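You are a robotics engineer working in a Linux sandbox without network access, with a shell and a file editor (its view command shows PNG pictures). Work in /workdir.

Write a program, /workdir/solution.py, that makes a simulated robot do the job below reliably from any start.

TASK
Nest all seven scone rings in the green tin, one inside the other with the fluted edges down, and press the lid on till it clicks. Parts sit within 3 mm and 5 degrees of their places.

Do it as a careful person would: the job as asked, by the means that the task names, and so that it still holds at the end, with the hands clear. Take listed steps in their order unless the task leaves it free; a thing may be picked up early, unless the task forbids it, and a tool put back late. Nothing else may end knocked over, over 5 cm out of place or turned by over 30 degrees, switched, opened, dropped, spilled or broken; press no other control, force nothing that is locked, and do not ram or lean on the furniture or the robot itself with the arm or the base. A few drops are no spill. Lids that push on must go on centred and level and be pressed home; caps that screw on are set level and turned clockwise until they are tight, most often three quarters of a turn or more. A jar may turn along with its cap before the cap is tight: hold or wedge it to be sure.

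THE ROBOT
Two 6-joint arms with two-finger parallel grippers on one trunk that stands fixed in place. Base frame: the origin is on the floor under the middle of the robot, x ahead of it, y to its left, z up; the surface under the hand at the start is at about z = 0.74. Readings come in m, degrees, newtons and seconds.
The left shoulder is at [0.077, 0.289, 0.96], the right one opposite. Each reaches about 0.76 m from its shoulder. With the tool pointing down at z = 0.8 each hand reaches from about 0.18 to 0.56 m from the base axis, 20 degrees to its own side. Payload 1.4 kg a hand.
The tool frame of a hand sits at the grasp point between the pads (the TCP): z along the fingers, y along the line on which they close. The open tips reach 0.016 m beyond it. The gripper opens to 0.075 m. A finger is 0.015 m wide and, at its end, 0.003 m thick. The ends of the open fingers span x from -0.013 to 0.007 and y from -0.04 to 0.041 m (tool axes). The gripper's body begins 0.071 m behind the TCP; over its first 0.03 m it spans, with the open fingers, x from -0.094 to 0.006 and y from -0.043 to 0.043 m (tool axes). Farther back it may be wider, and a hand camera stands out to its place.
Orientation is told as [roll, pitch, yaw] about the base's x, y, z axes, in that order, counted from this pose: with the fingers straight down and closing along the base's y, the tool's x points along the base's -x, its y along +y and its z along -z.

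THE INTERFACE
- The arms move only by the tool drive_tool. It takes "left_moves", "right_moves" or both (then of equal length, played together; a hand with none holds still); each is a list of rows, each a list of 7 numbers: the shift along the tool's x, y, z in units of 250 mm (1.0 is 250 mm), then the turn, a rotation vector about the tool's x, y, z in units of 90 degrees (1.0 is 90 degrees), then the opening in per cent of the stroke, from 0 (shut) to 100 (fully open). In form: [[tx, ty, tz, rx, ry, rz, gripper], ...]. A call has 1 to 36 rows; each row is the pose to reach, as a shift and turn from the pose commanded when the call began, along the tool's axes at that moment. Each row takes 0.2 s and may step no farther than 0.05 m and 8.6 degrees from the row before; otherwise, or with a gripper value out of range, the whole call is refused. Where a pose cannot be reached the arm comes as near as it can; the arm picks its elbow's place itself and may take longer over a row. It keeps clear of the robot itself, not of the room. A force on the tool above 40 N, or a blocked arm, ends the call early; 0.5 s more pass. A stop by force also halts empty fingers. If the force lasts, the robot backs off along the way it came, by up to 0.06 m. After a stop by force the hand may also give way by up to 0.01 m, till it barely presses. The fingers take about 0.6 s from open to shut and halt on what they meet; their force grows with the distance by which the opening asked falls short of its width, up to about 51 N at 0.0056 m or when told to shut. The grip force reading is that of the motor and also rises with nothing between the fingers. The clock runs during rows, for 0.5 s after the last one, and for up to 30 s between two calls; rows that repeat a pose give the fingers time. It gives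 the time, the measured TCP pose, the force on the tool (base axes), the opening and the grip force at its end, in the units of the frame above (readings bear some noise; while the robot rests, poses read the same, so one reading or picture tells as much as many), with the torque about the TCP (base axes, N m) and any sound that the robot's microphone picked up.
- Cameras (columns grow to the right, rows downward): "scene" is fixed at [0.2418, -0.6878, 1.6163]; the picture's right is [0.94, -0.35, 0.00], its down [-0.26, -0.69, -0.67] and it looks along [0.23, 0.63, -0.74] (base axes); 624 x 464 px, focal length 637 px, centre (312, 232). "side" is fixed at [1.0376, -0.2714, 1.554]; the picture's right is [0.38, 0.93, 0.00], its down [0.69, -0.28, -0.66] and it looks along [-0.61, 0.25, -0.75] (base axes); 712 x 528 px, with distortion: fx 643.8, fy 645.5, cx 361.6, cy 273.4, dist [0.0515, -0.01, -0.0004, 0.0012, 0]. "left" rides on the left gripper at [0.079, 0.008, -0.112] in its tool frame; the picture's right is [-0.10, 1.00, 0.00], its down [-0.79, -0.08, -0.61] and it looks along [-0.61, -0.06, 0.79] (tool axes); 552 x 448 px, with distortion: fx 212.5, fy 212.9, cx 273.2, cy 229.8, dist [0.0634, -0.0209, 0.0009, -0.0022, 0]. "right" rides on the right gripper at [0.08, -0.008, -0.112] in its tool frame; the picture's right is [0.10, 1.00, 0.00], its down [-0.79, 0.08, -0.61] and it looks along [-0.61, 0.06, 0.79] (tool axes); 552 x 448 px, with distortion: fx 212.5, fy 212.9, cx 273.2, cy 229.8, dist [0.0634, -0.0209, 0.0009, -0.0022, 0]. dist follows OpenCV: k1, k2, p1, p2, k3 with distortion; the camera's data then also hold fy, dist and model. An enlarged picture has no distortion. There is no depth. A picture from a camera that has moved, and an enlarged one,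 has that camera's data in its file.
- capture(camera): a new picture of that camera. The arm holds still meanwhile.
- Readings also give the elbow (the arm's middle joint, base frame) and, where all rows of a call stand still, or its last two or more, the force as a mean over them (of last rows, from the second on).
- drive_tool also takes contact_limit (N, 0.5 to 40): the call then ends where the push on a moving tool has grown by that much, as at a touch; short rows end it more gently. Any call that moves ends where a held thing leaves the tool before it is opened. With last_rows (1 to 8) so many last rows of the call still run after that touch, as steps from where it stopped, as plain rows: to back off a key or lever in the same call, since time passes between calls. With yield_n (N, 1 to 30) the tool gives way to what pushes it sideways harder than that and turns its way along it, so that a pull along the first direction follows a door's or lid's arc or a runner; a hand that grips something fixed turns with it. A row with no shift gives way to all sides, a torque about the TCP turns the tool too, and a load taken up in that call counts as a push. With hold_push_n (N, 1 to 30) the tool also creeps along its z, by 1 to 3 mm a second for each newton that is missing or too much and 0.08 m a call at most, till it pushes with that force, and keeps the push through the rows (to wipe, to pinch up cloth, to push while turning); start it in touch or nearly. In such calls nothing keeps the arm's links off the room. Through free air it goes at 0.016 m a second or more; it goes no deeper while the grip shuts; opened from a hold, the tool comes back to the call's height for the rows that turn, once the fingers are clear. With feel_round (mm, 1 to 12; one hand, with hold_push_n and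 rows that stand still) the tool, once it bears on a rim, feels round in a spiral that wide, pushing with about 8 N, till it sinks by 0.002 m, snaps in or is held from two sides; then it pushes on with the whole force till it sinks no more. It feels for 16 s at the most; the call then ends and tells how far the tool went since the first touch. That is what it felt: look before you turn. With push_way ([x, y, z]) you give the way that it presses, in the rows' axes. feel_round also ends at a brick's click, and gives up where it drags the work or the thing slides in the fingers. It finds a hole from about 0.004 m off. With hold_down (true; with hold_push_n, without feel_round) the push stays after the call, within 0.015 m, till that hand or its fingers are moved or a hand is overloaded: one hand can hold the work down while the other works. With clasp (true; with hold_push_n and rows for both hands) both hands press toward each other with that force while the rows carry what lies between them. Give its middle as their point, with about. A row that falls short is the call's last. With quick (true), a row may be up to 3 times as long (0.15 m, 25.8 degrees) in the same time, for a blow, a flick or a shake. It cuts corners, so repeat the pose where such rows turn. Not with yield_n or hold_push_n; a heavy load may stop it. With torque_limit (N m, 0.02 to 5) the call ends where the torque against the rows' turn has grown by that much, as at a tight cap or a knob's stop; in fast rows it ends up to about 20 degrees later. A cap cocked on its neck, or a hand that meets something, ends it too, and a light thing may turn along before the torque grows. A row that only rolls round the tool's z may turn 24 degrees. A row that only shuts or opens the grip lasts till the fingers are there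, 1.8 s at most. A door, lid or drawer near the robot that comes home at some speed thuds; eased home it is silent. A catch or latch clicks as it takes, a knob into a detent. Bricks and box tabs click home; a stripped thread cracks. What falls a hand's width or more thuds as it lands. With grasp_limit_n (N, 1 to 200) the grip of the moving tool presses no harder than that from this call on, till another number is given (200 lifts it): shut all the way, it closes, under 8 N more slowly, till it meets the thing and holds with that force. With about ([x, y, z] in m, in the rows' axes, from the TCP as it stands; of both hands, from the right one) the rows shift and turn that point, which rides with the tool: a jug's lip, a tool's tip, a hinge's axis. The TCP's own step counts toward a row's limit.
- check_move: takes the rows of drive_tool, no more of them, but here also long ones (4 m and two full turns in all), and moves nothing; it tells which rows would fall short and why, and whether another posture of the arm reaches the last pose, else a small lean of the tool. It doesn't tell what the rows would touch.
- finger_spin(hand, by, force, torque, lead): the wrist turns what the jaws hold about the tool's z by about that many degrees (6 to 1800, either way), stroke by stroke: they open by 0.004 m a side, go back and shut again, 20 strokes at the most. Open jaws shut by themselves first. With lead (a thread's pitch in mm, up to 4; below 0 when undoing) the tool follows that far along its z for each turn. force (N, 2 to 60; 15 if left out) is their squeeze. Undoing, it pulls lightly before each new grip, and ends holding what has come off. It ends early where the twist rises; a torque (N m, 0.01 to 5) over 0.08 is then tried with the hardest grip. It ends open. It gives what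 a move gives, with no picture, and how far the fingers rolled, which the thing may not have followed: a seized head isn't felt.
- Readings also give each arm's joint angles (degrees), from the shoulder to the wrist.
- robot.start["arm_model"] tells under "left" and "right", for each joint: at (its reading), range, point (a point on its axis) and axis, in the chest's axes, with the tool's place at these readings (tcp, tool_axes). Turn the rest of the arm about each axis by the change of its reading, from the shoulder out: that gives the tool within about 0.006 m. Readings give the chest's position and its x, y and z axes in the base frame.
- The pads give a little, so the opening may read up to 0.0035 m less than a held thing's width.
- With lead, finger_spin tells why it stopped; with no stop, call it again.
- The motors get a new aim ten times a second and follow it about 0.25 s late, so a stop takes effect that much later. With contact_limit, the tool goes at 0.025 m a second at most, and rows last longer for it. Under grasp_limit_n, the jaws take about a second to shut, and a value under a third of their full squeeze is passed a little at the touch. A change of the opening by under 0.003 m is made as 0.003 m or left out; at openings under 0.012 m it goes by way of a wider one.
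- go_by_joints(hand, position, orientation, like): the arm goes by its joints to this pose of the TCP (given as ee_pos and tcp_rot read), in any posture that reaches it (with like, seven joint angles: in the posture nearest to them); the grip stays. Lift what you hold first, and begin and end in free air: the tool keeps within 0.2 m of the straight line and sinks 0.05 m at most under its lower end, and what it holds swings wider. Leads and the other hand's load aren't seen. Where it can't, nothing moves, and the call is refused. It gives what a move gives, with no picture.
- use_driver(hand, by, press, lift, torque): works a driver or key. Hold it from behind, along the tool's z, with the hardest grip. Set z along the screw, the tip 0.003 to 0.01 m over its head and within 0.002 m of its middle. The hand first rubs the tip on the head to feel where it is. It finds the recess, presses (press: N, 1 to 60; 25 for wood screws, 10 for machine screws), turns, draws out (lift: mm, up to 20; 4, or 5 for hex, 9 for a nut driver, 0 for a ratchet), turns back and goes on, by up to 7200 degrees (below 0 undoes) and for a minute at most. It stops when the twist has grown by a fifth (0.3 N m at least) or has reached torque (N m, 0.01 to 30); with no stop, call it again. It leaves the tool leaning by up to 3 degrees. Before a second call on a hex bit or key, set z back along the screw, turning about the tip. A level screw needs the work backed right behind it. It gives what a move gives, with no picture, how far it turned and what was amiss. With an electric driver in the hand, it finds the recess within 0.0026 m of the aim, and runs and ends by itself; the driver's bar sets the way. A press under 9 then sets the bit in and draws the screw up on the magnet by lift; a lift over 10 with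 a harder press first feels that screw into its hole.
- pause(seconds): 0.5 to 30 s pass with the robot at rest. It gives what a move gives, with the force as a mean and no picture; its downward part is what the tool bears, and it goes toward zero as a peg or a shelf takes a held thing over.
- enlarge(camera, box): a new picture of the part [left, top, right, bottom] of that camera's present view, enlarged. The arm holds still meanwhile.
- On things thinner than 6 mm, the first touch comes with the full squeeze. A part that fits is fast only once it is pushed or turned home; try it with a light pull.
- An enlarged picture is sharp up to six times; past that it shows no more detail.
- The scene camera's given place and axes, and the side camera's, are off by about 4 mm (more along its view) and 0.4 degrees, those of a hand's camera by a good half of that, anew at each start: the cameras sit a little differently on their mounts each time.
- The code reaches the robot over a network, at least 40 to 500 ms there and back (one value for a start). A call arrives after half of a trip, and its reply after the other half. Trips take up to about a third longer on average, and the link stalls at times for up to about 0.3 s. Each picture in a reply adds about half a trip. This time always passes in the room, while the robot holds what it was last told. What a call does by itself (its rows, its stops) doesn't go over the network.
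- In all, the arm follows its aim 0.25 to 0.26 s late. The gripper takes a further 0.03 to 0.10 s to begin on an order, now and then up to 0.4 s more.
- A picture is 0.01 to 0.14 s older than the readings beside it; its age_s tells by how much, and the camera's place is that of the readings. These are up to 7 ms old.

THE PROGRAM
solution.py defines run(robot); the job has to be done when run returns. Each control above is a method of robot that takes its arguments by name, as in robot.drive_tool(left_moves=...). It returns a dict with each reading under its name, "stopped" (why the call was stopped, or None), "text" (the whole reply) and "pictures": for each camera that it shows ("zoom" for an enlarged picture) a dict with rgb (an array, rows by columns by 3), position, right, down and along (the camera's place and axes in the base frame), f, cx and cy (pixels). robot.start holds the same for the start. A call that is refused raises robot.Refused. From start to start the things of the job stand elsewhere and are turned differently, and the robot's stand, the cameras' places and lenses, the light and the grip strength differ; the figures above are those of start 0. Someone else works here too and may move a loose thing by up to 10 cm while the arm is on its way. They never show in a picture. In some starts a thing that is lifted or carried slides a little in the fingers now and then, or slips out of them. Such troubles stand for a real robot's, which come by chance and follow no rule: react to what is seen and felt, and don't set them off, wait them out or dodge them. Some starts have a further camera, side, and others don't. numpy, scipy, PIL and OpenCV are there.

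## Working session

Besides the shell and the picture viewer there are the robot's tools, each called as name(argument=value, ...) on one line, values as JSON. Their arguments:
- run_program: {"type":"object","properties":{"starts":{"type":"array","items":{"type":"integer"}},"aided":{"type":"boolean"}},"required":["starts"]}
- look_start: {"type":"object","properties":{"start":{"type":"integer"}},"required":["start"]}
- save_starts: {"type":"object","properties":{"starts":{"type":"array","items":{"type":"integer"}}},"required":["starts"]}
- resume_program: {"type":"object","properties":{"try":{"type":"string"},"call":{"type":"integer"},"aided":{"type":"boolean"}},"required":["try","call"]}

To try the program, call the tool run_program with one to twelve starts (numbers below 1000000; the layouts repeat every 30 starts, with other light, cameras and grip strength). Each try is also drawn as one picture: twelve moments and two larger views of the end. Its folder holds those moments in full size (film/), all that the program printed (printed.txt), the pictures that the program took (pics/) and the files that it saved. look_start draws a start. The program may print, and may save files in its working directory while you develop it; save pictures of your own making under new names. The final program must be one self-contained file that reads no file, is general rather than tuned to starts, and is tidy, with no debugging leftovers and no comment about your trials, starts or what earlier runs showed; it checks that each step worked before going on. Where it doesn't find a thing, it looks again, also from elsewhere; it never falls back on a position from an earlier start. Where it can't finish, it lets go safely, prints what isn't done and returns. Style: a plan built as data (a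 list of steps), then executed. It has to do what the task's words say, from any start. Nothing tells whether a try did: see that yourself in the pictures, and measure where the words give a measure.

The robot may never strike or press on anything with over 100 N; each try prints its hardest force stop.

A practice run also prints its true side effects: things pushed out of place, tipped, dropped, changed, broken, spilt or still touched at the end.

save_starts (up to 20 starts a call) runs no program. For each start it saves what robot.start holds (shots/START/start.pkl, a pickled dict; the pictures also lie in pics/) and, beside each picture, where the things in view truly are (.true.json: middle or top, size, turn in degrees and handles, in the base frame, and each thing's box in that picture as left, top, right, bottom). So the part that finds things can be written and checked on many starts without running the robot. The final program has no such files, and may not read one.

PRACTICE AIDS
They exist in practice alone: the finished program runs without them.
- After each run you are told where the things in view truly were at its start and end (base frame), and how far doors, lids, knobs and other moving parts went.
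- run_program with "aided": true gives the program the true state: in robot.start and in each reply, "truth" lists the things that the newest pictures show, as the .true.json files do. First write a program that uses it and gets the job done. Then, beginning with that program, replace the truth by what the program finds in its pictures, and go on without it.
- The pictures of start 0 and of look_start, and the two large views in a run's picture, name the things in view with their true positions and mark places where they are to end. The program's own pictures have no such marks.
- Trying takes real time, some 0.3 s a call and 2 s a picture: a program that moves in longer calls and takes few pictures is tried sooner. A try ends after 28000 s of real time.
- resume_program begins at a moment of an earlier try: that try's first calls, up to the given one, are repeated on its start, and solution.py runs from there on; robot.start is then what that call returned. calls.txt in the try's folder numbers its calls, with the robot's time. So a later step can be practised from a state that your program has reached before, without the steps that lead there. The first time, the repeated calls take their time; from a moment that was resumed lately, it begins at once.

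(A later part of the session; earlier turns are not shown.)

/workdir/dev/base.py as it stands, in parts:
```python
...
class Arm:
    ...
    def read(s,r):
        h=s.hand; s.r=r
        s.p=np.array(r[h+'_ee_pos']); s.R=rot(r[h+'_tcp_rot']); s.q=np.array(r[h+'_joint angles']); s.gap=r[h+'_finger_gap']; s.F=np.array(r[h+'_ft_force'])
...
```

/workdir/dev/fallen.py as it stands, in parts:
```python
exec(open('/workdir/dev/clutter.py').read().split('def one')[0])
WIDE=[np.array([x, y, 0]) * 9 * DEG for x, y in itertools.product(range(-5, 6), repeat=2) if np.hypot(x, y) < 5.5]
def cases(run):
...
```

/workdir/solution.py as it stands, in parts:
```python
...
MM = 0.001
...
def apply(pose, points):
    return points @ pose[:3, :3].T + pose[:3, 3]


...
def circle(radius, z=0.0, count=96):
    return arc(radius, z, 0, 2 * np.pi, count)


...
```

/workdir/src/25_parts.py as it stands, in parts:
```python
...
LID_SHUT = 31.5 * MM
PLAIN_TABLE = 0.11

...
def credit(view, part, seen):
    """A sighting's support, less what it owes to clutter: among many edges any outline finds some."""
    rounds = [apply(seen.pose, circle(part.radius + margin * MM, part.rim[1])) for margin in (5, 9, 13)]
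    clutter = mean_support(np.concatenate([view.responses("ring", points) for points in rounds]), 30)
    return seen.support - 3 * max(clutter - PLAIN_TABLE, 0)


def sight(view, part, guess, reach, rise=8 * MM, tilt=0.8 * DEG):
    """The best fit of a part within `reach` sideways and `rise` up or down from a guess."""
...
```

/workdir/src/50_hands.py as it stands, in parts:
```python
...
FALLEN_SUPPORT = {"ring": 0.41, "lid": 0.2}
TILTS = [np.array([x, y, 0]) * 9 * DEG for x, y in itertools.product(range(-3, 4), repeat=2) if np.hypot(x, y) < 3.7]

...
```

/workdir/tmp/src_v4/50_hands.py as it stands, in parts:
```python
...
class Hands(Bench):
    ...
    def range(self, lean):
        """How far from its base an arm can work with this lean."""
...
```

```bash
cd /workdir; cat src/40_bench.py src/60_job.py src/90_run.py
```

```text
# ------------------------------------------------------------------------------------------------ finding the parts

FARTHEST = 0.8
TRAVEL_TIPS = TABLE + 0.09
LOOKOUT_Z = 0.93
HANDS_APART = 0.19
SURE_HINT, FAINT_HINT = 0.38, 0.15

# Places for a hand that has no work: distance from its base, bearing toward the robot's middle, and height.
OUT_OF_THE_PICTURE = {"left": (0.22, 35 * DEG, 0.96), "right": (0.22, 35 * DEG, 0.96)}
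OUT_OF_THE_WAY = {"left": (0.2, 0, 0.96), "right": (0.2, -30 * DEG, 0.96)}


def facing(arm, distance, heading, place):
    """The high pose, so far from the arm's base on this heading, in which the hand's camera faces a place."""
    way = place - arm.base - (distance - 0.1) * toward(heading)
    lean = np.clip(np.arctan2(length(way), 0.27) - 20 * DEG, 0, 35 * DEG)
    return frame(np.r_[arm.base + distance * toward(heading), LOOKOUT_Z], tool_axes(bearing(way), -lean))


class Bench:
    """The arms, and what is known of the parts' places."""

    def __init__(self, robot):
        self.robot = robot
        self.arms = [Arm(robot, name) for name in ("left", "right")]
        self.tin = Part("the tin", "tin", 51 * MM, 40 * MM, (49.8 * MM, 39.8 * MM), 0.25)
        self.lid = Part("the lid", "lid", 55 * MM, 33 * MM, (54.5 * MM, 10.5 * MM), 0.22)
        self.rings = [scone_ring(diameter) for diameter in range(90, 20, -10)]
        self.standing = [self.tin, *self.rings, self.lid]
        self.hints = {part: [] for part in self.standing}
        self.bare, self.fallen = [], None
        self.calibrated, self.parked, self.lost, self.faint = set(), set(), set(), set()

    def known(self, besides=None):
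        return [part for part in self.standing if part.place is not None and part is not besides]

    def room(self, part, places):
        """The gap between the part, were it at these places, and its nearest neighbour."""
        gaps = [length(places - other.place) - other.radius - part.radius for other in self.known(part)]
        return np.min(gaps + [np.ones(places.shape[:-1])], axis=0)

    def free_spots(self, part):
        """Places with room for the part, where other parts have shown that there is bare table."""
        hull = cv2.convexHull(np.float32(self.bare))
        spots = np.array([spot for spot in itertools.product(np.arange(0.27, 0.75, 0.01), np.arange(-0.7, 0.7, 0.01))
                          if cv2.pointPolygonTest(hull, spot, True) > -0.02])
        return spots[self.room(part, spots) > 15 * MM]

    def nearest_arm(self, place):
        return min(self.arms, key=lambda arm: length(place - arm.base))

    def other(self, arm):
        return self.arms[arm is self.arms[0]]

    def travel(self, arm, pose, opening=None):
        """Takes an empty hand to a pose, high over the parts."""
        def raised(low):
            rise, inward = UP * max(TRAVEL_TIPS - apply(low, FINGERTIP)[2], 0), np.r_[unit(arm.base - low[:2, 3]), 0]
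            poses = [moved(low, rise + inward * nearer) for nearer in np.arange(0, 0.05, 0.01)]
            return next((high for high in poses if arm.reaches(high)), poses[0])

        self.parked.discard(arm)
        if arm.tip_height < TRAVEL_TIPS - 0.02:
            arm.go(raised(arm.pose), pace=0.02)
        arm.go(raised(pose), pose, opening=opening)

    def parking(self, arm, parks=OUT_OF_THE_WAY):
        distance, inward, z = parks[arm.name]
        return arm.polar(distance, -arm.side * inward, z)

    def park(self, arm, parks=OUT_OF_THE_WAY):
        self.travel(arm, self.parking(arm, parks))
        if parks is OUT_OF_THE_WAY:
            self.parked.add(arm)

    def park_both(self, parks=OUT_OF_THE_WAY):
        for arm in sorted(self.arms, key=lambda arm: arm.side * arm.pose[1, 3]):
            if not (arm in self.parked and parks is OUT_OF_THE_WAY):
                self.park(arm, parks)

    def use(self, arm):
        """Clears the way for this arm, and calibrates it before its first work."""
        if self.other(arm) not in self.parked:
            self.park(self.other(arm))
        if arm not in self.calibrated:
            self.calibrate(arm)

    def note_hints(self, view, parts, middle, half):
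        """Adds the places where a view suggests these parts; a place that two views suggest gains."""
        for kind in ("ring", "tin", "lid"):
            group = [part for part in parts if part.kind == kind]
            if not group:
                continue
            plane = frame(np.r_[middle, TABLE + group[0].rim[1]])
            for part, circles in zip(group, view.circles(kind, [part.rim[0] for part in group], plane, half, MM, 4)):
                old = self.hints[part]
                new = [(score, centre[:2]) for score, centre in circles
                       if score > FAINT_HINT and length(centre[:2] - self.nearest_arm(centre[:2]).base) < FARTHEST]
                both = [(max(a, b) + min(a, b) / 3, (p + q) / 2)
                        for a, p in old for b, q in new if length(p - q) < 0.025]
                self.hints[part] = distinct(old + new + both, 0.025)

    def survey(self, parts, parks):
        """Looks for these parts with the fixed cameras."""
        self.park_both(parks)
        self.hints.update({part: [] for part in parts})
        for camera in sorted(set(self.robot.start["pictures"]) - {arm.name for arm in self.arms}):
            self.note_hints(View(mosaic(self.robot, camera, 3)), parts, [0.5, 0.1], 0.6)

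    def look_over(self):
        for parks in (OUT_OF_THE_PICTURE, OUT_OF_THE_WAY):
            missing = [part for part in self.standing if part.place is None]
            self.survey(missing, parks)
            for part in missing:
                if part is not self.lid and self.hints[part] and self.hints[part][0][0] > SURE_HINT:
                    part.place = self.hints[part].pop(0)[1]
            if len(self.known()) >= 4:
                return
        raise Trouble("the fixed cameras show too few of the parts")

    def lookout(self, arm, place, twist=0.0):
        """A high pose with a clear view of a place. The arm swings out no farther than parts are known to lie."""
        bearings = [bearing(spot - arm.base) for spot in self.bare + [part.place for part in self.known()]] + [0]
        heading = np.clip(bearing(place - arm.base), min(bearings), max(bearings))
        for distance in np.linspace(np.clip(length(place - arm.base) - 0.07, 0.24, 0.5), 0.24, 6):
            pose = facing(arm, distance, heading, place) @ frame([0, 0, 0], turn(UP * twist))
            if arm.reaches(pose):
                break
        return pose

    def post(self, arm, place):
        """Sets an idle hand to watch a place from aside, clear of a hand that works there. Tells whether it could."""
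        distance = np.clip(length(place - arm.base) - HANDS_APART - 0.02, NEAREST, 0.45)
        for heading in np.linspace(bearing(place - arm.base), 0, 6):
            pose = facing(arm, distance, heading, place)
            if length(pose[:2, 3] - place) > HANDS_APART and arm.reaches(pose):
                self.travel(arm, pose, 0)
                return True
        return False

    def glance(self, arm, part, place, twist=0.0):
        """Looks at a place from above. Returns where the part stands there, or None; what is seen tunes the arm."""
        self.travel(arm, self.lookout(arm, place, twist), STROKE)
        foot = np.r_[place, TABLE]
        rows = arm.sensitivity(foot)
        doubts = np.sqrt(np.diag(rows @ arm.doubt @ rows.T))
        reach = 25 * MM + 1.5 * doubts[:2].max()
        view = arm.inspect(part.bounds(frame(foot), reach))
        seen = sight(view, part, frame(foot), reach, min(8 * MM + 2 * doubts[2], 20 * MM), 3 * DEG)
        if credit(view, part, seen) < part.enough_support or abs(seen.point[2] - TABLE) > 10 * MM + 2 * doubts[2]:
            return None
        tilt = 0.4 * DEG + 0.02 * DEG / part.radius
        sideways = 5 * MM if length(seen.point[:2] - place) < 12 * MM + 3 * doubts[:2].max() else 1.0
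        return arm.learn(sharpen(view, part, seen.pose, 3 * DEG), foot, [sideways, sideways, 3 * MM, tilt, tilt])[:2]

    def confirms(self, arm, part, place):
        """Whether a look from another angle shows the part at the same place."""
        again = self.glance(arm, part, place, 30 * DEG)
        return again is not None and length(again - place) < 6 * MM

    def calibrate(self, arm):
        """Finds where the hand's camera sits, and the joints' offsets from how it sees the parts."""
        parts = sorted(self.known(self.lid), key=lambda part: length(part.place - arm.base))[:6]
        errors, twists = [], np.array([20, 0, -20]) * DEG
        for twist in twists:
            self.travel(arm, self.lookout(arm, parts[0].place, twist), STROKE)
            errors.append(arm.mount_error())
        arm.mount = frame(np.median(errors, axis=0)) @ arm.mount
        sightings = 0
        for _, part, twist in zip(range(9), itertools.cycle(parts), itertools.cycle(twists[::-1])):
            sightings += self.glance(arm, part, part.place, twist) is not None
            if sightings == 4:
                return self.calibrated.add(arm)
        raise Trouble(f"the {arm.name} hand's camera does not show the parts where they should be")

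    def scan(self, part, place):
        """Looks for a part all round a place with a hand's camera."""
        arm = self.nearest_arm(place)
        self.use(arm)
        self.travel(arm, self.lookout(arm, place), 0)
        self.hints[part] = []
        self.note_hints(arm.inspect(), [part], place, 0.3)

    def guesses(self, part):
        """Places where a part may be, from ever more thorough looks."""
        def hinted():
            hints, self.hints[part] = self.hints[part], []
            return [place for score, place in hints if score > SURE_HINT or self.room(part, place) > -5 * MM][:2]

        last = part.place
        if last is not None:
            yield last
            self.scan(part, last)
        yield from hinted()
        for parks in (OUT_OF_THE_WAY, OUT_OF_THE_PICTURE):
            self.survey([part], parks)
            yield from hinted()
        landmarks = [(other.radius, other.place) for other in self.known(part)] + [(0, spot) for spot in self.bare]
        for _, place in distinct(landmarks, 0.12):
            self.scan(part, place)
            yield from hinted()

    def find(self, part):
        """Makes sure of a part's place. What was thought to stand there counts as lost, unless it is a lookalike."""
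        for guess in self.guesses(part):
            arm = self.nearest_arm(guess)
            self.use(arm)
            place, doubtful = self.glance(arm, part, guess), guess is not part.place or part in self.faint
            if place is None or (doubtful and not self.confirms(arm, part, place)):
                continue
            gaps = {other: length(place - other.place) for other in self.known(part)}
            if all(gap > 25 * MM or abs(other.radius - part.radius) > 12 * MM for other, gap in gaps.items()):
                part.place = place
                self.lost |= {other for other, gap in gaps.items() if gap < other.radius + part.radius - 5 * MM}
                self.lost.discard(part)
                return self.bare.append(place)
        if part in self.lost:
            self.fallen = part
        if part not in self.faint:
            self.faint.add(part)
            part.enough_support *= 0.8
        raise Trouble(f"{part.name} is nowhere to be seen")

    def find_all(self):
        unknown = [part for part in self.standing if part.place is None]
        for part in sorted(self.known(), key=lambda part: part.place[1]) + unknown:
            self.find(part)
        for arm in set(self.arms) - self.calibrated:
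            self.use(arm)

    def find_lost(self):
        for part in self.standing:
            if part in self.lost:
                self.find(part)

    def follow(self, arm, part, twist=0.0):
        """Where a standing part's foot is, each time from a new picture."""
        foot, reach, rise = part.foot, 22 * MM, 12 * MM
        while True:
            view = arm.inspect(part.bounds(frame(foot), reach))
            seen = sight(view, part, arm.upright(foot, twist, part.tilt), reach, rise)
            if seen.support < part.least_support:
                raise Trouble(f"{part.name} is no longer where it was")
            foot, reach, rise = sharpen(view, part, seen.pose, 0.8 * DEG)[:3, 3], 10 * MM, 4 * MM
            part.place = foot[:2]
            yield foot
# -------------------------------------------------------------------------------------------------------- the job

MOST_LEAN_AT_TIN = 24 * DEG
EASY_REACH = 0.28, 0.45
LONG_REACH = 0.5
TIP_CLEARANCE = 4.5 * MM
RING_PLAY = 4.5 * MM
NESTED_SUPPORT = 0.35
CENTRED = np.array([1.3, 1.6, 2.0]) * MM
OUTER_CENTRED, IN_PLACE = 2.3 * MM, 3 * MM
WATCHER_ERROR = 45 * MM
PRESSES = range(0, 40, 5)


class Job(Hands):
    """Fills the tin and shuts it. `nested` has each ring in the tin with its offset from the middle."""

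    def __init__(self, robot):
        super().__init__(robot)
        self.nested = {}

    @property
    def innermost(self):
        return next(reversed(self.nested), None)

    def awkwardness(self, places):
        """For a tin at these places: the stopovers that the parts need, and how cramped or stretched the arms are."""
        reaches = [length(places - arm.base) for arm in self.arms]
        strains = [np.abs(own - np.clip(own, *EASY_REACH)) / 0.04 + np.clip((0.4 - other) / 0.1, 0, 0.5)
                   for own, other in (reaches, reaches[::-1])]
        return sum(np.min([strain + (self.lean(arm, part, part.place) > MOST_LEAN_AT_TIN)
                           for arm, strain in zip(self.arms, strains)], axis=0) for part in self.known(self.tin))

    def place_tin(self):
        """Moves the tin if the work is much easier elsewhere."""
        self.find_lost()
        for _ in range(2):
            spots = self.free_spots(self.tin)
            if not len(spots) or self.awkwardness(self.tin.place) < self.awkwardness(spots).min() + 3:
                return
            self.shift(self.tin, self.awkwardness)
            self.find(self.tin)

    def fetch(self, part):
        """Picks a part up with a hand that works well at the tin, after a stopover if need be."""
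        self.find_lost()
        arms = sorted(self.arms, key=lambda arm: length(self.tin.place - arm.base))
        arms = arms[:1 + (length(self.tin.place - arms[1].base) < LONG_REACH)]

        def leans(places):
            return np.array([self.lean(arm, part, places, self.tin.place) for arm in arms])

        for _ in range(3):
            choice = leans(part.place).argmin()
            lean = leans(part.place)[choice]
            if lean <= min(max(MOST_LEAN_AT_TIN, leans(self.tin.place).min()), LEANS[-1]) and part.place[0] >= CRAMPED:
                return self.pick(arms[choice], part, lean)
            self.shift(part, lambda spots: leans(spots).min(0) / (4 * DEG))
        raise Trouble(f"no hand can take {part.name} to the tin")

    def spot_tin(self, view, reach=24 * MM):
        return sight(view, self.tin, frame(self.tin.foot), reach, reach / 2)

    def view_tin(self, view, last):
        """A sighting of the tin with the rings in it, near the last one."""
        seen = refine(view, self.tin, frame(last.point), 3 * MM, windows=(4, 2.5, 1.5, 1))
        inside = {ring: (offset, 0.5 * MM) for ring, offset in self.nested.items()}
        return refine(view, self.tin, seen.pose, 2 * MM, inside=inside, windows=(2, 1.5, 1, 0.7))

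    def cross_check(self, watcher, grasp, eye, own, last):
        """Corrects the hold along its camera's line of sight by a look from the side; returns that look's sighting."""
        part, tin = grasp.part, self.tin
        last = last or self.spot_tin(watcher.inspect(tin.bounds(own.pose, WATCHER_ERROR)), WATCHER_ERROR)
        tool = moved(grasp.arm.pose, last.point - own.point)
        view = watcher.inspect(np.vstack([tin.bounds(last.pose), part.bounds(tool @ grasp.hold)]))
        view.cover_gripper(tool, grasp.arm.gap)
        held = refine(view, part, tool @ grasp.hold, 2 * MM, 0.5 * DEG, windows=(3, 2, 1.5, 1, 0.7))
        part.hide(view, held.pose)
        side = self.view_tin(view, last)
        hubs = apply(grasp.pose, part.hub), apply(held.pose, part.hub)
        rays = unit(np.array([hubs[0] - eye, view.pose[:3, 3] - hubs[1]]))
        conflict = hubs[1] - apply(side.pose, tin.hub) - hubs[0] + apply(own.pose, tin.hub)
        shares = np.linalg.lstsq(rays.T, conflict, rcond=None)[0]
        if side.support < 1.2 * tin.enough_support:
            return None
        plausible = length(conflict - shares @ rays) < 1.5 * MM and abs(shares[0]) < 4 * MM
        if held.support > 0.7 * part.enough_support and plausible:
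            grasp.hold = inverse(grasp.arm.pose) @ moved(grasp.pose, shares[0] * rays[0])
        return side

    def watch(self, grasp):
        """Where the tin's foot is, each time from new pictures, which also show how the part hangs in the fingers."""
        arm, tin, own, side = grasp.arm, self.tin, None, None
        watcher = self.other(arm)
        posted = self.post(watcher, tin.place)
        while True:
            around = tin.bounds(own.pose, 6 * MM) if own else tin.bounds(frame(tin.foot), 20 * MM)
            view = arm.inspect(np.vstack([around, grasp.part.bounds(grasp.pose, 4 * MM)]))
            grasp.track(view)
            own = self.view_tin(view, own or self.spot_tin(view))
            if own.support < tin.least_support:
                self.lost.add(tin)
                raise Trouble("the tin is no longer where it was")
            tin.place = own.point[:2]
            if posted:
                side = self.cross_check(watcher, grasp, view.pose[:3, 3], own, side)
            yield own.point

    def hover(self, opening):
        """Brings the nearer hand over the tin, and returns its arm."""
        arm = self.nearest_arm(self.tin.place)
        self.use(arm)
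        lean = self.lean(arm, self.tin, self.tin.place)
        self.travel(arm, arm.stance(np.r_[self.tin.place, TRAVEL_TIPS], lean), opening)
        return arm

    def seated(self, arm, ring):
        """Notes the rings on the tin's floor, down to this one. Returns the tin's sighting if this one is there."""
        view = arm.inspect(self.tin.bounds(frame(self.tin.foot), 15 * MM))
        pose, inside, offset = self.spot_tin(view).pose, {}, np.zeros(2)
        for each in self.rings[:self.rings.index(ring) + 1]:
            plane = moved(pose, np.r_[offset, TIN_FLOOR]) @ frame(each.hub)
            _, centre = view.circles("ring", [each.rim[0]], plane, RING_PLAY)[0][0]
            offset = offset + centre[:2] - plane[:2, 3]
            inside[each] = offset, 1 * MM
        seen = refine(view, self.tin, pose, 2 * MM, inside=inside, windows=(1.5, 1, 0.7))
        shown = {each: offset for each, (offset, support) in seen.inside.items()
                 if support > NESTED_SUPPORT and seen.support > self.tin.enough_support}
        self.nested.update(shown)
        self.standing = [part for part in self.standing if part not in shown]
        return seen if ring in shown else None

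    def review(self, ring):
        """After trouble: looks where the tin is now, and whether the rings down to this one stand in it."""
        if self.tin in self.lost:
            self.find(self.tin)
        return self.seated(self.hover(STROKE), ring)

    def nest(self, ring):
        if ring in self.lost and self.review(ring):
            return
        grasp = self.fetch(ring)
        self.carry(grasp, self.tin.place)
        outer = self.innermost
        mouth = TIN_FLOOR + outer.height if outer else self.tin.height

        def goal(foot):
            """In line with the opening until the ring has entered it, then with the tin's middle."""
            middle = 0.7 * self.nested.get(outer, np.zeros(2)) * (grasp.pose[2, 3] > foot[2] + mouth - 2 * MM)
            return grasp.tool(foot + np.r_[middle, mouth + TIP_CLEARANCE - grasp.grip_height])

        entry = (grasp.grip_height - TIP_CLEARANCE) / MM
        stages = [(entry + 11, 3), (entry + 4, 1), (entry - 6, 2), (6, 1.5), (0, 0.8)]
        close_in(grasp.arm, map(goal, self.watch(grasp)), stages, grasp.middle)
        self.let_go(grasp, 6 * MM)
        if not self.seated(grasp.arm, ring):
            raise Trouble(f"{ring.name} is not seated in the tin")

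    def nudge(self, ring):
        """Dips the shut fingers into the innermost ring and pushes, look by look, till this ring is in the middle."""
        def foot():
            seen = self.seated(arm, inner)
            if not seen:
                raise Trouble(f"{inner.name} does not show clearly in the tin")
            return seen.point + np.r_[self.nested[inner], TIN_FLOOR]

        arm, inner, way = self.hover(0), self.innermost, np.r_[-unit(self.nested[ring]), 0]
        lean, depth = self.lean(arm, inner, self.tin.place), min(0.4 * inner.radius, HOOK_DEPTH)
        start = way * max(inner.radius - depth / 2 - 13 * MM, 0) + UP * (inner.height - depth)
        goals = (arm.stance(foot() + start, lean) @ frame(-TIP_MIDDLE) for _ in itertools.count())
        goal = close_in(arm, goals, [(depth / MM + 20, 5), (depth / MM + 8, 1.2), (0, 2)], TIP_MIDDLE)
        for _ in range(10 + round((ring.radius - inner.radius) / (2 * MM))):
            to_go = -self.nested[ring] @ way[:2]
            if to_go < 0.8 * MM:
                break
            ahead = (apply(arm.pose, TIP_MIDDLE) - apply(goal, TIP_MIDDLE)) @ way
            arm.steer(moved(goal, way * (ahead + to_go)), TIP_MIDDLE)
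            foot()
        arm.lift(depth + 22 * MM)
        foot()

    def centre(self):
        """Nudges the rings that stand off the middle, from the outside in."""
        for near_enough, ring in itertools.product(CENTRED, self.nested):
            if length(self.nested[ring]) > (near_enough if ring is self.innermost else OUTER_CENTRED):
                self.nudge(ring)
        for ring, offset in self.nested.items():
            if length(offset) > IN_PLACE:
                raise Trouble(f"{ring.name} stays {length(offset) / MM:.1f} mm off the middle")

    def shut(self):
        if self.lid in self.lost and self.review(self.innermost):
            self.centre()
        grasp = self.fetch(self.lid)
        arm = grasp.arm
        self.carry(grasp, self.tin.place, CARRY + 25 * MM)
        goals = (grasp.tool(foot + UP * self.tin.height) for foot in self.watch(grasp))
        goal = close_in(arm, goals, [(25, 4), (11, 2), (4, 0.7)], grasp.middle)
        home = moved(goal, UP * (LID_SHUT - self.tin.height))
        for push in PRESSES:
            arm.steer(home, grasp.middle, push)
            if "snap" in str(arm.reply.get("heard")):
                break
            if push and difference(arm.pose, home)[2] > 3 * MM:
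                raise Trouble("the lid catches on the tin's rim")
        else:
            raise Trouble("the lid did not click")
        arm.steer(home, grasp.middle)
        self.let_go(grasp, 16 * MM)
        shut = home @ grasp.hold
        seen = sight(arm.inspect(self.lid.bounds(shut)), self.lid, shut, 8 * MM, tilt=3 * DEG)
        if seen.support < self.lid.least_support or length(seen.point - shut[:3, 3]) > 9 * MM:
            raise Trouble("the lid has not stayed on the tin")

    def back_off(self):
        """After trouble: stands what may still be in the hand on a free spot, away from where it was taken."""
        def too_near(spots):
            return 100 * (length(spots - grasp.part.place) < 2 * grasp.part.radius + 0.04)

        if self.held and not self.held.closed_on_it():
            part, missed_at = self.held.part, self.held.pose[:2, 3]
            way_back = part.place - missed_at
            part.place, self.fallen = missed_at + unit(way_back) * min(length(way_back), OVERRUN), part
            self.lost.update(self.standing)
            self.let_go(self.held, 10 * MM)
        for arm in self.arms:
            if arm.stopped_short:
                arm.lift(max(TRAVEL_TIPS - arm.tip_height, 0))
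                arm.regain()
        if self.fallen not in (None, self.tin) and not self.held:
            self.retrieve(self.fallen)
        grasp, self.fallen = self.held, None
        if grasp:
            self.use(grasp.arm)
            self.put_down(grasp, self.best_spot(grasp.arm, grasp.part, grasp.lean, too_near))
            self.lost.add(grasp.part)
# ------------------------------------------------------------------------------------------------------- the plan

@dataclass
class Step:
    """One step of the plan. Once a vital step has failed, only those marked `always` are still taken."""
    name: str
    action: Callable
    arguments: tuple = ()
    attempts: int = 6
    vital: bool = True
    always: bool = False


def make_plan(job):
    plan = [Step("look over the table", job.look_over, attempts=2),
            Step("make sure of each part's place", job.find_all, attempts=2),
            Step("stand the tin within easy reach", job.place_tin, vital=False)]
    for ring in job.rings:
        plan += [Step(f"nest {ring.name}", job.nest, (ring,)),
                 Step(f"centre {ring.name}", job.centre, attempts=2, vital=False)]
    return plan + [Step("press the lid on", job.shut),
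                   Step("take the hands clear", job.park_both, always=True)]


def carry_out(robot, step, recovery=None):
    """Tries a step until it works, with the recovery after each failure. Tells whether it worked."""
    for _ in range(step.attempts):
        try:
            step.action(*step.arguments)
            return True
        except (Trouble, robot.Refused, ValueError, cv2.error) as trouble:
            print(f"Could not {step.name}: {trouble}.")
        if recovery:
            carry_out(robot, recovery)
    return False


def run(robot):
    job, undone = Job(robot), []
    recovery = Step("back off", job.back_off, attempts=3)
    for step in make_plan(job):
        given_up = any(earlier.vital for earlier in undone) and not step.always
        if given_up or not carry_out(robot, step, recovery):
            undone.append(step)
    if undone:
        print("Not done: " + "; ".join(step.name for step in undone) + ".")
    else:
        print("All seven rings are nested in the tin and the lid has clicked on.")
```

```bash
cd /workdir; cat dev/clutter.py | head -30; cat src/30_arm.py; cat src/10_geo.py | head -40
```

```text
exec(open('/workdir/dev/lib.py').read())
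import kept
from PIL import Image
from multiprocessing import Pool
B=type('B',(),{})
parts={d:scone_ring(d) for d in range(30,100,10)}
parts['tin']=Part("the tin", "tin", 51 * MM, 40 * MM, (49.8 * MM, 39.8 * MM), 0.25)
parts['lid']=Part("the lid", "lid", 55 * MM, 33 * MM, (54.5 * MM, 10.5 * MM), 0.22)
def clutter(view,part,pose):
    r=np.concatenate([view.responses('ring',apply(pose,circle(part.radius+m*MM*(-1 if part.kind=="lid" else 1),part.rim[1]))) for m in (5,9,13)])
    return (r.mean(),np.median(r)) if len(r) else (0,0)
def one(run):
    out=[]
    try: log,views=kept.load(run)
    except Exception as e: return out
    gap=.075
    for v in views:
        if v['tag']!='glance': continue
        p=parts[v['k']]; view=View(kept.pic(v),v['pose'],v['tool']); view.cover_gripper(v['tool'],gap)
        s=refine(view,p,v['found'],1*MM,windows=(0.7,))
        t=v['truth'].get(v['k']); err=length(np.array(t['centre'][:2])-v['found'][:2,3]) if t else np.nan
        out.append((run,v['call'],v['k'],s.support,p.enough_support,err,*clutter(view,p,s.pose),v['file']))
    return out
if __name__=='__main__':
    runs=[os.path.basename(d) for pat in sys.argv[1:] for d in sorted(glob.glob('/workdir/runs/'+pat))]
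    R=sum(Pool(8).map(one,runs),[]); pickle.dump(R,open('/workdir/tmp/clutter.pkl','wb'))
    np.set_printoptions(precision=2)
    ok=[r for r in R if r[5]<.03 and r[3]>.8*r[4]]; bad=[r for r in R if not r[5]<.03 and r[3]>.8*r[4]]
    print(len(R),len(ok),len(bad))
    for k in parts:
# ----------------------------------------------------------------------------------------------------------- arms

JOINT_MARGINS = np.array([[5, 5, 28, 6, 5, 5], [5, 5, 12, 6, 5, 5]]).T * DEG
STRAIGHT_ELBOW = 14 * DEG
NEAREST = 0.23
JOINT_DOUBT = 2.5 * DEG
MOST_ROWS = 36
ELBOW_PACE = 4.5 * DEG

# For each joint: how far friction leaves it behind its aim, the least step that it follows, and its stiffness in N m.
SLACK = np.array([0.16, 0.36, 0.17, 0.22, 0.22, 0.16]) * DEG
LEAST_STEP = np.array([0.1, 0.6, 0, 0, 0, 0.5]) * DEG
STIFFNESS = np.array([80, 80, 80, 10, 10, 10])
MISS_WEIGHTS = np.array([1, 1, 0.5, 0.04, 0.04, 0.02])
MOST_LEAD = 2 * MM


class Trouble(Exception):
    """A step did not go as planned."""


class Arm:
    """One arm. Its poses are true ones: the readings corrected by the joints' offsets, as far as they are known."""

    def __init__(self, robot, name):
        self.robot, self.name = robot, name
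        start = robot.start
        model = {key: np.array(value) for key, value in start["arm_model"][name].items()}
        chest = frame(start["chest position"], np.array(start["chest axes"]).T)
        self.real = length(model["axis"]) > 0.5
        self.points = apply(chest, model["point"][self.real])
        self.axes = model["axis"][self.real] @ chest[:3, :3].T
        self.limits = model["range"][self.real] * DEG
        self.model_joints = model["at"][self.real] * DEG
        self.model_pose = chest @ frame(model["tcp"], model["tool_axes"].T)
        self.base = self.points[0, :2]
        self.side = np.sign(self.base[1])
        self.offsets, self.doubt = np.zeros(6), np.eye(6) * JOINT_DOUBT ** 2
        self.take(start)
        self.aim, self.opening, self.push, self.lead = self.reading, STROKE, 0.0, np.zeros(3)
        self.stopped_short = False
        self.given_mount = inverse(self.reading) @ camera_pose(start["pictures"][name])
        self.mount = self.given_mount

    def chain(self, joints, spot=np.zeros(3)):
        """The tool's pose at these joint angles, and its Jacobian; both for a spot given in the tool's axes."""
        motion, axes, points = np.eye(4), [], []
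        for axis, point, angle in zip(self.axes, self.points, joints - self.model_joints):
            axes.append(motion[:3, :3] @ axis)
            points.append(apply(motion, point))
            rotation = turn(axis * angle)
            motion = motion @ frame(point - rotation @ point, rotation)
        pose = motion @ self.model_pose @ frame(spot)
        return pose, np.c_[np.cross(axes, pose[:3, 3] - np.array(points)), axes].T

    def solve(self, pose):
        """The joint angles with the elbow up that give this true pose, or None."""
        joints = np.array([0, 40, 80, 55, 90, 0]) * DEG
        joints[0] = bearing(pose[:2, 3] - self.base) * np.sign(self.axes[0, 2])
        for _ in range(20):
            reached, jacobian = self.chain(joints + self.offsets)
            miss = difference(pose, reached)
            if length(miss) < 0.5 * MM:
                return joints
            step = np.linalg.solve(jacobian.T @ jacobian + 1e-5 * np.eye(6), jacobian.T @ miss)
            joints = np.clip(joints + step / max(1, 2 * np.abs(step).max()), *self.limits.T)
            joints[2] = max(joints[2], STRAIGHT_ELBOW + 4 * DEG)
        return None

    def reaches(self, pose):
        joints = self.solve(pose)
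        return joints is not None and np.all(np.abs(joints[:, None] - self.limits) > JOINT_MARGINS)

    def stance(self, point, lean=0.0, twist=0.0):
        """The pose at this point with the fingers leaning away from the arm's base."""
        return frame(point, tool_axes(bearing(point[:2] - self.base) + twist, -lean))

    def polar(self, distance, angle, z, lean=0.0, twist=0.0):
        return self.stance(np.r_[self.base + distance * toward(angle), z], lean, twist)

    def error(self, joints, offsets=None):
        """The motion that takes a read pose to the true one."""
        return self.chain(joints + (self.offsets if offsets is None else offsets))[0] @ inverse(self.chain(joints)[0])

    @property
    def pose(self):
        return self.error(self.joints) @ self.reading

    @property
    def tip_height(self):
        return apply(self.pose, FINGERTIP)[2]

    def upright(self, foot, twist=0.0, tilt=(0, 0, 0)):
        """The pose of a part that stands at this point, with its x away from the arm's base but for the twist."""
        return frame(foot, turn(tilt) @ turn(UP * (bearing(foot[:2] - self.base) + twist)))

    def sensitivity(self, point):
        """How a point that the hand's camera sees, and the level there, move with the joints' offsets."""
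        pose, jacobian = self.chain(self.joints + self.offsets)
        return np.vstack([jacobian[:3] + np.cross(jacobian[3:].T, point - pose[:3, 3]).T, jacobian[3:5]])

    def learn(self, seen, foot, errors):
        """Corrects the offsets by a part that was seen in one pose and truly stands upright at `foot`."""
        rows = self.sensitivity(seen[:3, 3])
        gain = self.doubt @ rows.T @ np.linalg.inv(rows @ self.doubt @ rows.T + np.diag(np.square(errors)))
        step = gain @ np.r_[foot - seen[:3, 3], np.cross(seen[:3, 2], UP)[:2]]
        self.offsets, self.doubt = self.offsets + step, self.doubt - gain @ rows @ self.doubt
        return seen[:3, 3] + rows[:3] @ step

    def take(self, reply):
        roll, pitch, yaw = np.array(reply[self.name + "_tcp_rot"]) * DEG
        self.reading = frame(reply[self.name + "_ee_pos"], tool_axes(yaw, pitch, roll))
        self.joints = np.array(reply[self.name + "_joint angles"])[self.real] * DEG
        self.gap = reply[self.name + "_finger_gap"]
        self.reply = reply

    def moves(self, aims, opening):
        steps = [inverse(self.aim) @ aim for aim in aims]
        rows = [[*step[:3, 3] / 0.25, *turn_vector(step[:3, :3]) / (90 * DEG), 100 * opening / STROKE]
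                for step in steps]
        return {self.name + "_moves": np.array(rows).tolist()}

    def can_go(self, *poses, opening):
        """Whether the robot itself finds the way through these poses free."""
        aims = self.route(poses, 0.04)
        aims = aims[::-1 - len(aims) // MOST_ROWS][::-1]
        return "fall short" not in self.robot.check_move(**self.moves(aims, opening))["text"]

    def drive(self, aims, opening=None):
        """Plays aims for the readings, one a row."""
        self.opening = self.opening if opening is None else float(np.clip(opening, 0, STROKE))
        for first in range(0, len(aims), MOST_ROWS):
            batch = aims[first:first + MOST_ROWS]
            self.take(self.robot.drive_tool(**self.moves(batch, self.opening)))
            self.aim = batch[-1]
            ended = self.reply["stopped"] or ("out of reach" if "out of reach" in self.reply["text"] else None)
            if ended:
                self.aim, self.push, self.stopped_short = self.reading, 0.0, True
                raise Trouble(f"the {self.name} arm stopped short ({ended})")

    def regain(self):
        """Commands the present pose anew; a stop leaves the commanded one unknown."""
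        self.aim, self.lead = self.reading, np.zeros(3)
        self.take(self.robot.go_by_joints(hand=self.name, position=self.reply[self.name + "_ee_pos"],
                                          orientation=self.reply[self.name + "_tcp_rot"],
                                          like=self.reply[self.name + "_joint angles"]))
        self.stopped_short = False

    def route(self, poses, pace):
        """Aims along straight lines through these true poses; the tool turns with its bearing from the base.

        The elbow is kept slow, or else the forearm would swing.
        """
        def radial(point):
            return turn(UP * bearing(point[:2] - self.base))

        aims, joints, sag = [self.aim], self.joints, np.clip(self.aim[2, 3] - self.reading[2, 3], 0, 12 * MM)
        for pose in poses:
            before, solution = joints, self.solve(pose)
            joints = before if solution is None else solution
            start, end = aims[-1], moved(inverse(self.error(joints)) @ pose, UP * sag)
            first, last = (radial(aim[:3, 3]).T @ aim[:3, :3] for aim in (start, end))
            points = np.linspace(start[:3, 3], end[:3, 3], 200)
            distances = length(points[:, :2] - self.base)
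            widening = np.maximum(min(NEAREST, distances[0], distances[-1]) / distances, 1)
            points[:, :2] = self.base + (points[:, :2] - self.base) * widening[:, None]
            path = [frame(point, radial(point) @ turn(turn_vector(last @ first.T) * share) @ first)
                    for point, share in zip(points, np.linspace(0, 1, len(points)))]
            steps = np.array([difference(*pair) for pair in zip(path[1:], path)])
            effort = np.r_[0, np.cumsum(np.maximum(length(steps[:, :3]) / pace, length(steps[:, 3:]) / (7 * DEG)))]
            marks = np.linspace(0, effort[-1], int(max(effort[-1], abs(joints - before)[2] / ELBOW_PACE)) + 2)[1:-1]
            aims += [path[index] for index in np.searchsorted(effort, marks)] + [end]
        return aims[1:]

    def go(self, *poses, opening=None, pace=0.04):
        aims, self.lead = self.route(poses, pace), np.zeros(3)
        self.drive(aims + aims[-1:], opening)

    def steer(self, goal, point=FINGERTIP, push=0.0):
        """Goes to a pose close by, placing a point of the tool best, and bears down there with `push` newtons.

        It aims beyond the goal by a lead that it learns from how far it falls short.
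        """
        joints = self.joints + self.offsets
        target = moved(goal, self.lead) @ inverse(self.pose) @ self.chain(joints)[0] @ frame(point)
        free = np.ones(6, bool)
        for _ in range(2):
            step = np.zeros(6)
            for _ in range(4):
                reached, jacobian = self.chain(joints + step, point)
                miss = difference(target, reached)
                step[free] += np.linalg.lstsq(jacobian[:, free] * MISS_WEIGHTS[:, None], miss * MISS_WEIGHTS,
                                              rcond=None)[0]
            free &= np.abs(step) >= LEAST_STEP
        count = 2 + int(max(length(goal[:3, 3] - self.pose[:3, 3]) / (8 * MM), np.abs(step).max() / (2 * DEG),
                            abs(push - self.push) / 5))
        start = self.joints + SLACK * np.tanh(step / (0.1 * DEG))
        pushes, self.push = np.linspace(self.push, push, count + 1)[1:], push
        rows = start + np.outer(np.arange(1, count + 1) / count, step) - np.outer(pushes, jacobian[2] / STIFFNESS)
        aims = [self.chain(row)[0] @ inverse(self.chain(self.joints)[0]) @ self.reading for row in rows]
        self.drive(aims + aims[-1:])
        if not push:
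            self.lead = np.clip(self.lead + (apply(goal, point) - apply(self.pose, point)) / 3, -MOST_LEAD, MOST_LEAD)

    def lift(self, height):
        self.steer(moved(self.pose, UP * height))

    def grip(self, opening):
        self.drive([self.aim] * 2, opening)

    def look(self, points=None):
        """A view from the hand: enlarged around the given points, or else of everything."""
        if points is None:
            picture = mosaic(self.robot, self.name, 2)
        else:
            whole = View(self.robot.start["pictures"][self.name], self.pose @ self.mount)
            picture = enlarged(self.robot, self.name, whole, points)
        tool = self.error(self.joints) @ camera_pose(picture) @ inverse(self.given_mount)
        return View(picture, tool @ self.mount, tool)

    def mount_error(self):
        """How far the hand's camera sits from where it is thought to, by the open fingers in its picture."""
        edges = finger_outlines(self.gap)
        view = self.look(apply(self.pose, np.vstack(edges)))
        return view.fit(["finger"] * len(edges), lambda x: [apply(view.tool, edge - x) for edge in edges],
                        [4 * MM] * 3, (8, 5, 3, 2, 1, 0.7, 0.7))

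    def inspect(self, points=None):
        """A view in which the gripper itself is masked."""
        view = self.look(points)
        view.cover_gripper(view.tool, self.gap)
        return view
"""Nests seven scone rings in their tin, the largest first, and presses the lid on.

The fixed cameras suggest where the parts are. The hands' cameras make sure of each one, and what they see also
corrects the arms' readings. Every pick and every insertion is steered by fresh pictures; over the tin the idle hand
watches from the side. Each ring is checked in the tin and nudged to the middle if need be, and the lid is pressed ever
harder until it clicks. After trouble the hand puts down what it holds, and the step is tried again. The plan is at
the end of this file.

Lengths are in metres and angles in radians unless a name says otherwise. A pose is a 4 x 4 matrix in the base frame.
"""
import itertools
from dataclasses import dataclass
from typing import Callable

import cv2
import numpy as np
from scipy import ndimage

MM = 0.001
DEG = np.pi / 180
UP = np.array([0.0, 0.0, 1.0])
TABLE = 0.74

# The fingers, in tool axes: where they end, their edge that faces the camera, and how they grow from the tip up.
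TIP_Z = 16 * MM
FINGER_FRONT = 6.5 * MM
FINGERTIP = np.array([FINGER_FRONT, 0, TIP_Z])
TIP_MIDDLE = UP * TIP_Z
FINGER_HEIGHTS = np.array([0.0, 26.7, 72.0]) * MM
FINGER_THICKNESS = np.array([2.95, 7.65, 27.0]) * MM
FINGER_BACK = np.array([-6.6, -28.1, -72.0]) * MM
STROKE = 75 * MM


# ------------------------------------------------------------------------------------------------------- geometry

def turn(vector):
    return cv2.Rodrigues(np.array(vector, float))[0]
```

```bash
cd /workdir; python3 - <<'EOF'
def sub(f,a,b):
    s=open(f).read(); assert s.count(a)==1,(f,a,s.count(a)); open(f,'w').write(s.replace(a,b))
sub('src/50_hands.py','itertools.product(range(-3, 4), repeat=2) if np.hypot(x, y) < 3.7]','itertools.product(range(-5, 6), repeat=2) if np.hypot(x, y) < 5.5]')
sub('src/25_parts.py','''    """A sighting's support, less what it owes to clutter: among many edges any outline finds some."""
    rounds = [apply(seen.pose, circle(part.radius + margin * MM, part.rim[1])) for margin in (5, 9, 13)]
''','''    """A sighting's support, less what it owes to clutter: among many edges any outline finds some.

    Clutter is measured where all should be plain: on top of a lid, and round anything else.
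    """
    margins = np.array([5, 9, 13]) * MM * (-1 if part.kind == "lid" else 1)
    rounds = [apply(seen.pose, circle(part.radius + margin, part.rim[1])) for margin in margins]
''')
sub('src/25_parts.py','PLAIN_TABLE = 0.11','PLAIN_SUPPORT = 0.11')
sub('src/25_parts.py','clutter - PLAIN_TABLE','clutter - PLAIN_SUPPORT')
EOF
./mk.sh dev/x_spy.py dev/x_droptin.py; cat dev/x_droptin.py; awk 'length>120' solution.py | head
```

```text
# dev: lets a ring and the lid fall near the tin
RNG=np.random.default_rng(); DROPS={k:0 for k in (90,80,70,60,50,40,30)}; DROPS['lid']=2; DROPS[int(RNG.choice([90,80,70,60]))]=1
_carry=Hands.carry
def carry(job,g,place,height=CARRY):
    k=key(g.part)
    if sys._getframe(1).f_code.co_name not in('nest','shut') or not DROPS[k]: return _carry(job,g,place,height)
    DROPS[k]-=1; way=unit(g.pose[:2,3]-place); d=RNG.uniform(0.02,0.05+g.part.radius)
    _carry(job,g,place+way*d,height); g.arm.grip(g.arm.gap+12*MM)
    g.arm.go(moved(g.arm.pose,np.r_[-way*0.04,0.012])); g.arm.grip(0); g.arm.reply['stopped']='held thing left'
    say('DROP',k,'at %.0f'%(d*1000)); raise Trouble('dropped')
Hands.carry=carry
_retrieve=Hands.retrieve
def retrieve(job,part):
    n=len(SPY[0].lines); m=len(SPY[0].views); t0=time.process_time()
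    try: _retrieve(job,part)
    finally:
        L=SPY[0].lines[n:]; many=[l for l in L if 'sight <listcomp>' in l or 'sight fallen_pose' in l]; best=sorted(many,key=lambda l:l.split('sup ')[1][:4])[-2:]
        SPY[0].lines[n:]=[l for l in L if l not in many or l in best]
        say('RETRIEVE',key(part),'picked' if job.held else 'left','cpu %.0f'%(time.process_time()-t0))
Hands.retrieve=retrieve
def _fp(r,job,arm,part):
    t=SPY[0].truth.get(key(part),{})
    say('FALLEN',key(part),'true tilt',t.get('tilt'),'z %.0f'%((true(part)[2]-TABLE)*1000-16),*(['none'] if r is None else ['found tilt',r[:2,2]/DEG,'z %.0f err'%((r[2,3]-TABLE)*1000),(apply(r,UP*part.height/2)-true(part))*1000]))
wrap(Hands,'fallen_pose',_fp)
    def __init__(s,robot): s._r=robot; s.start=robot.start; s.Refused=robot.Refused; s.n=0; s.pics=0; s.truth=things(robot.start.get('truth')); s.log=[]; s.lines=[]; s.views=[]; s.steers=[]
            s.log.append((s.n,k,kw,{**{a:b for a,b in r.items() if a not in('pictures',)},'pictures':{c:{a:b for a,b in p.items() if a!='rgb'} for c,p in r.get('pictures',{}).items()}}))
def keep(view,**kw): SPY[0].views.append(dict(call=SPY[0].n,pic=view.picture.get('n'),meta={k:v for k,v in view.picture.items() if k!='rgb'},pose=view.pose,tool=view.tool,truth=dict(SPY[0].truth),**kw))
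    say('  sight',who,key(part),'sup %.2f'%s.support,'d',(s.point-guess[:3,3])*1000,'z %.1f'%((s.point[2]-TABLE)*1000),'tilt',s.pose[:2,2]/DEG,'vs true',(s.point-true(part))[:2]*1000)
    say('seated' if 'nest' in (sys._getframe(2).f_code.co_name,sys._getframe(3).f_code.co_name) else '  nudged',key(ring),bool(ok),' '.join('%d:%s/%s'%(key(r),f*1000,(true(r)-true(job.tin))[:2]*1000) for r,f in job.nested.items()))
        Z=g.arm.upright(s.point)[:3,:3]; h=g.pose; c=apply(h,UP*g.part.height/2)-apply(s.pose,UP*.02); t=true(g.part)-true(job.tin)
        say('  tin sup %.2f z %.1f'%(s.support,(s.point[2]-TABLE)*1000),'mid',(apply(h,UP*g.part.height/2)-s.point-UP*g.part.height/2)@Z*1000,'err',(c-t)@Z*1000,'tilt',h[:3,2]@Z[:,:2]/DEG,SPY[0].truth.get(key(g.part),{}).get('tilt'),'F',g.arm.force)
    say('    cross',watcher.name,'tin %.2f'%job.last_tin.support,'held %.2f'%SPY[0].refined,'by',(g.pose-before)[:3,3]@Z*1000,'err',(c-t)@Z*1000)
    SPY[0].views[-1].update(held=key(g.part),hold=g.hold,Z=Z,err=(c-t)@Z*1000,mid=c@Z*1000,by=(g.pose-before)[:3,3]@Z*1000,own=own.pose,body=before,hand=g.arm.pose,handgap=g.arm.gap,eye=eye,side_held=SPY[0].refined_pose)
        keep(view,tag='tin',who='seated',k='tin',found=s.pose,sup=s.support,inside={key(r):v for r,v in s.inside.items()})
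```

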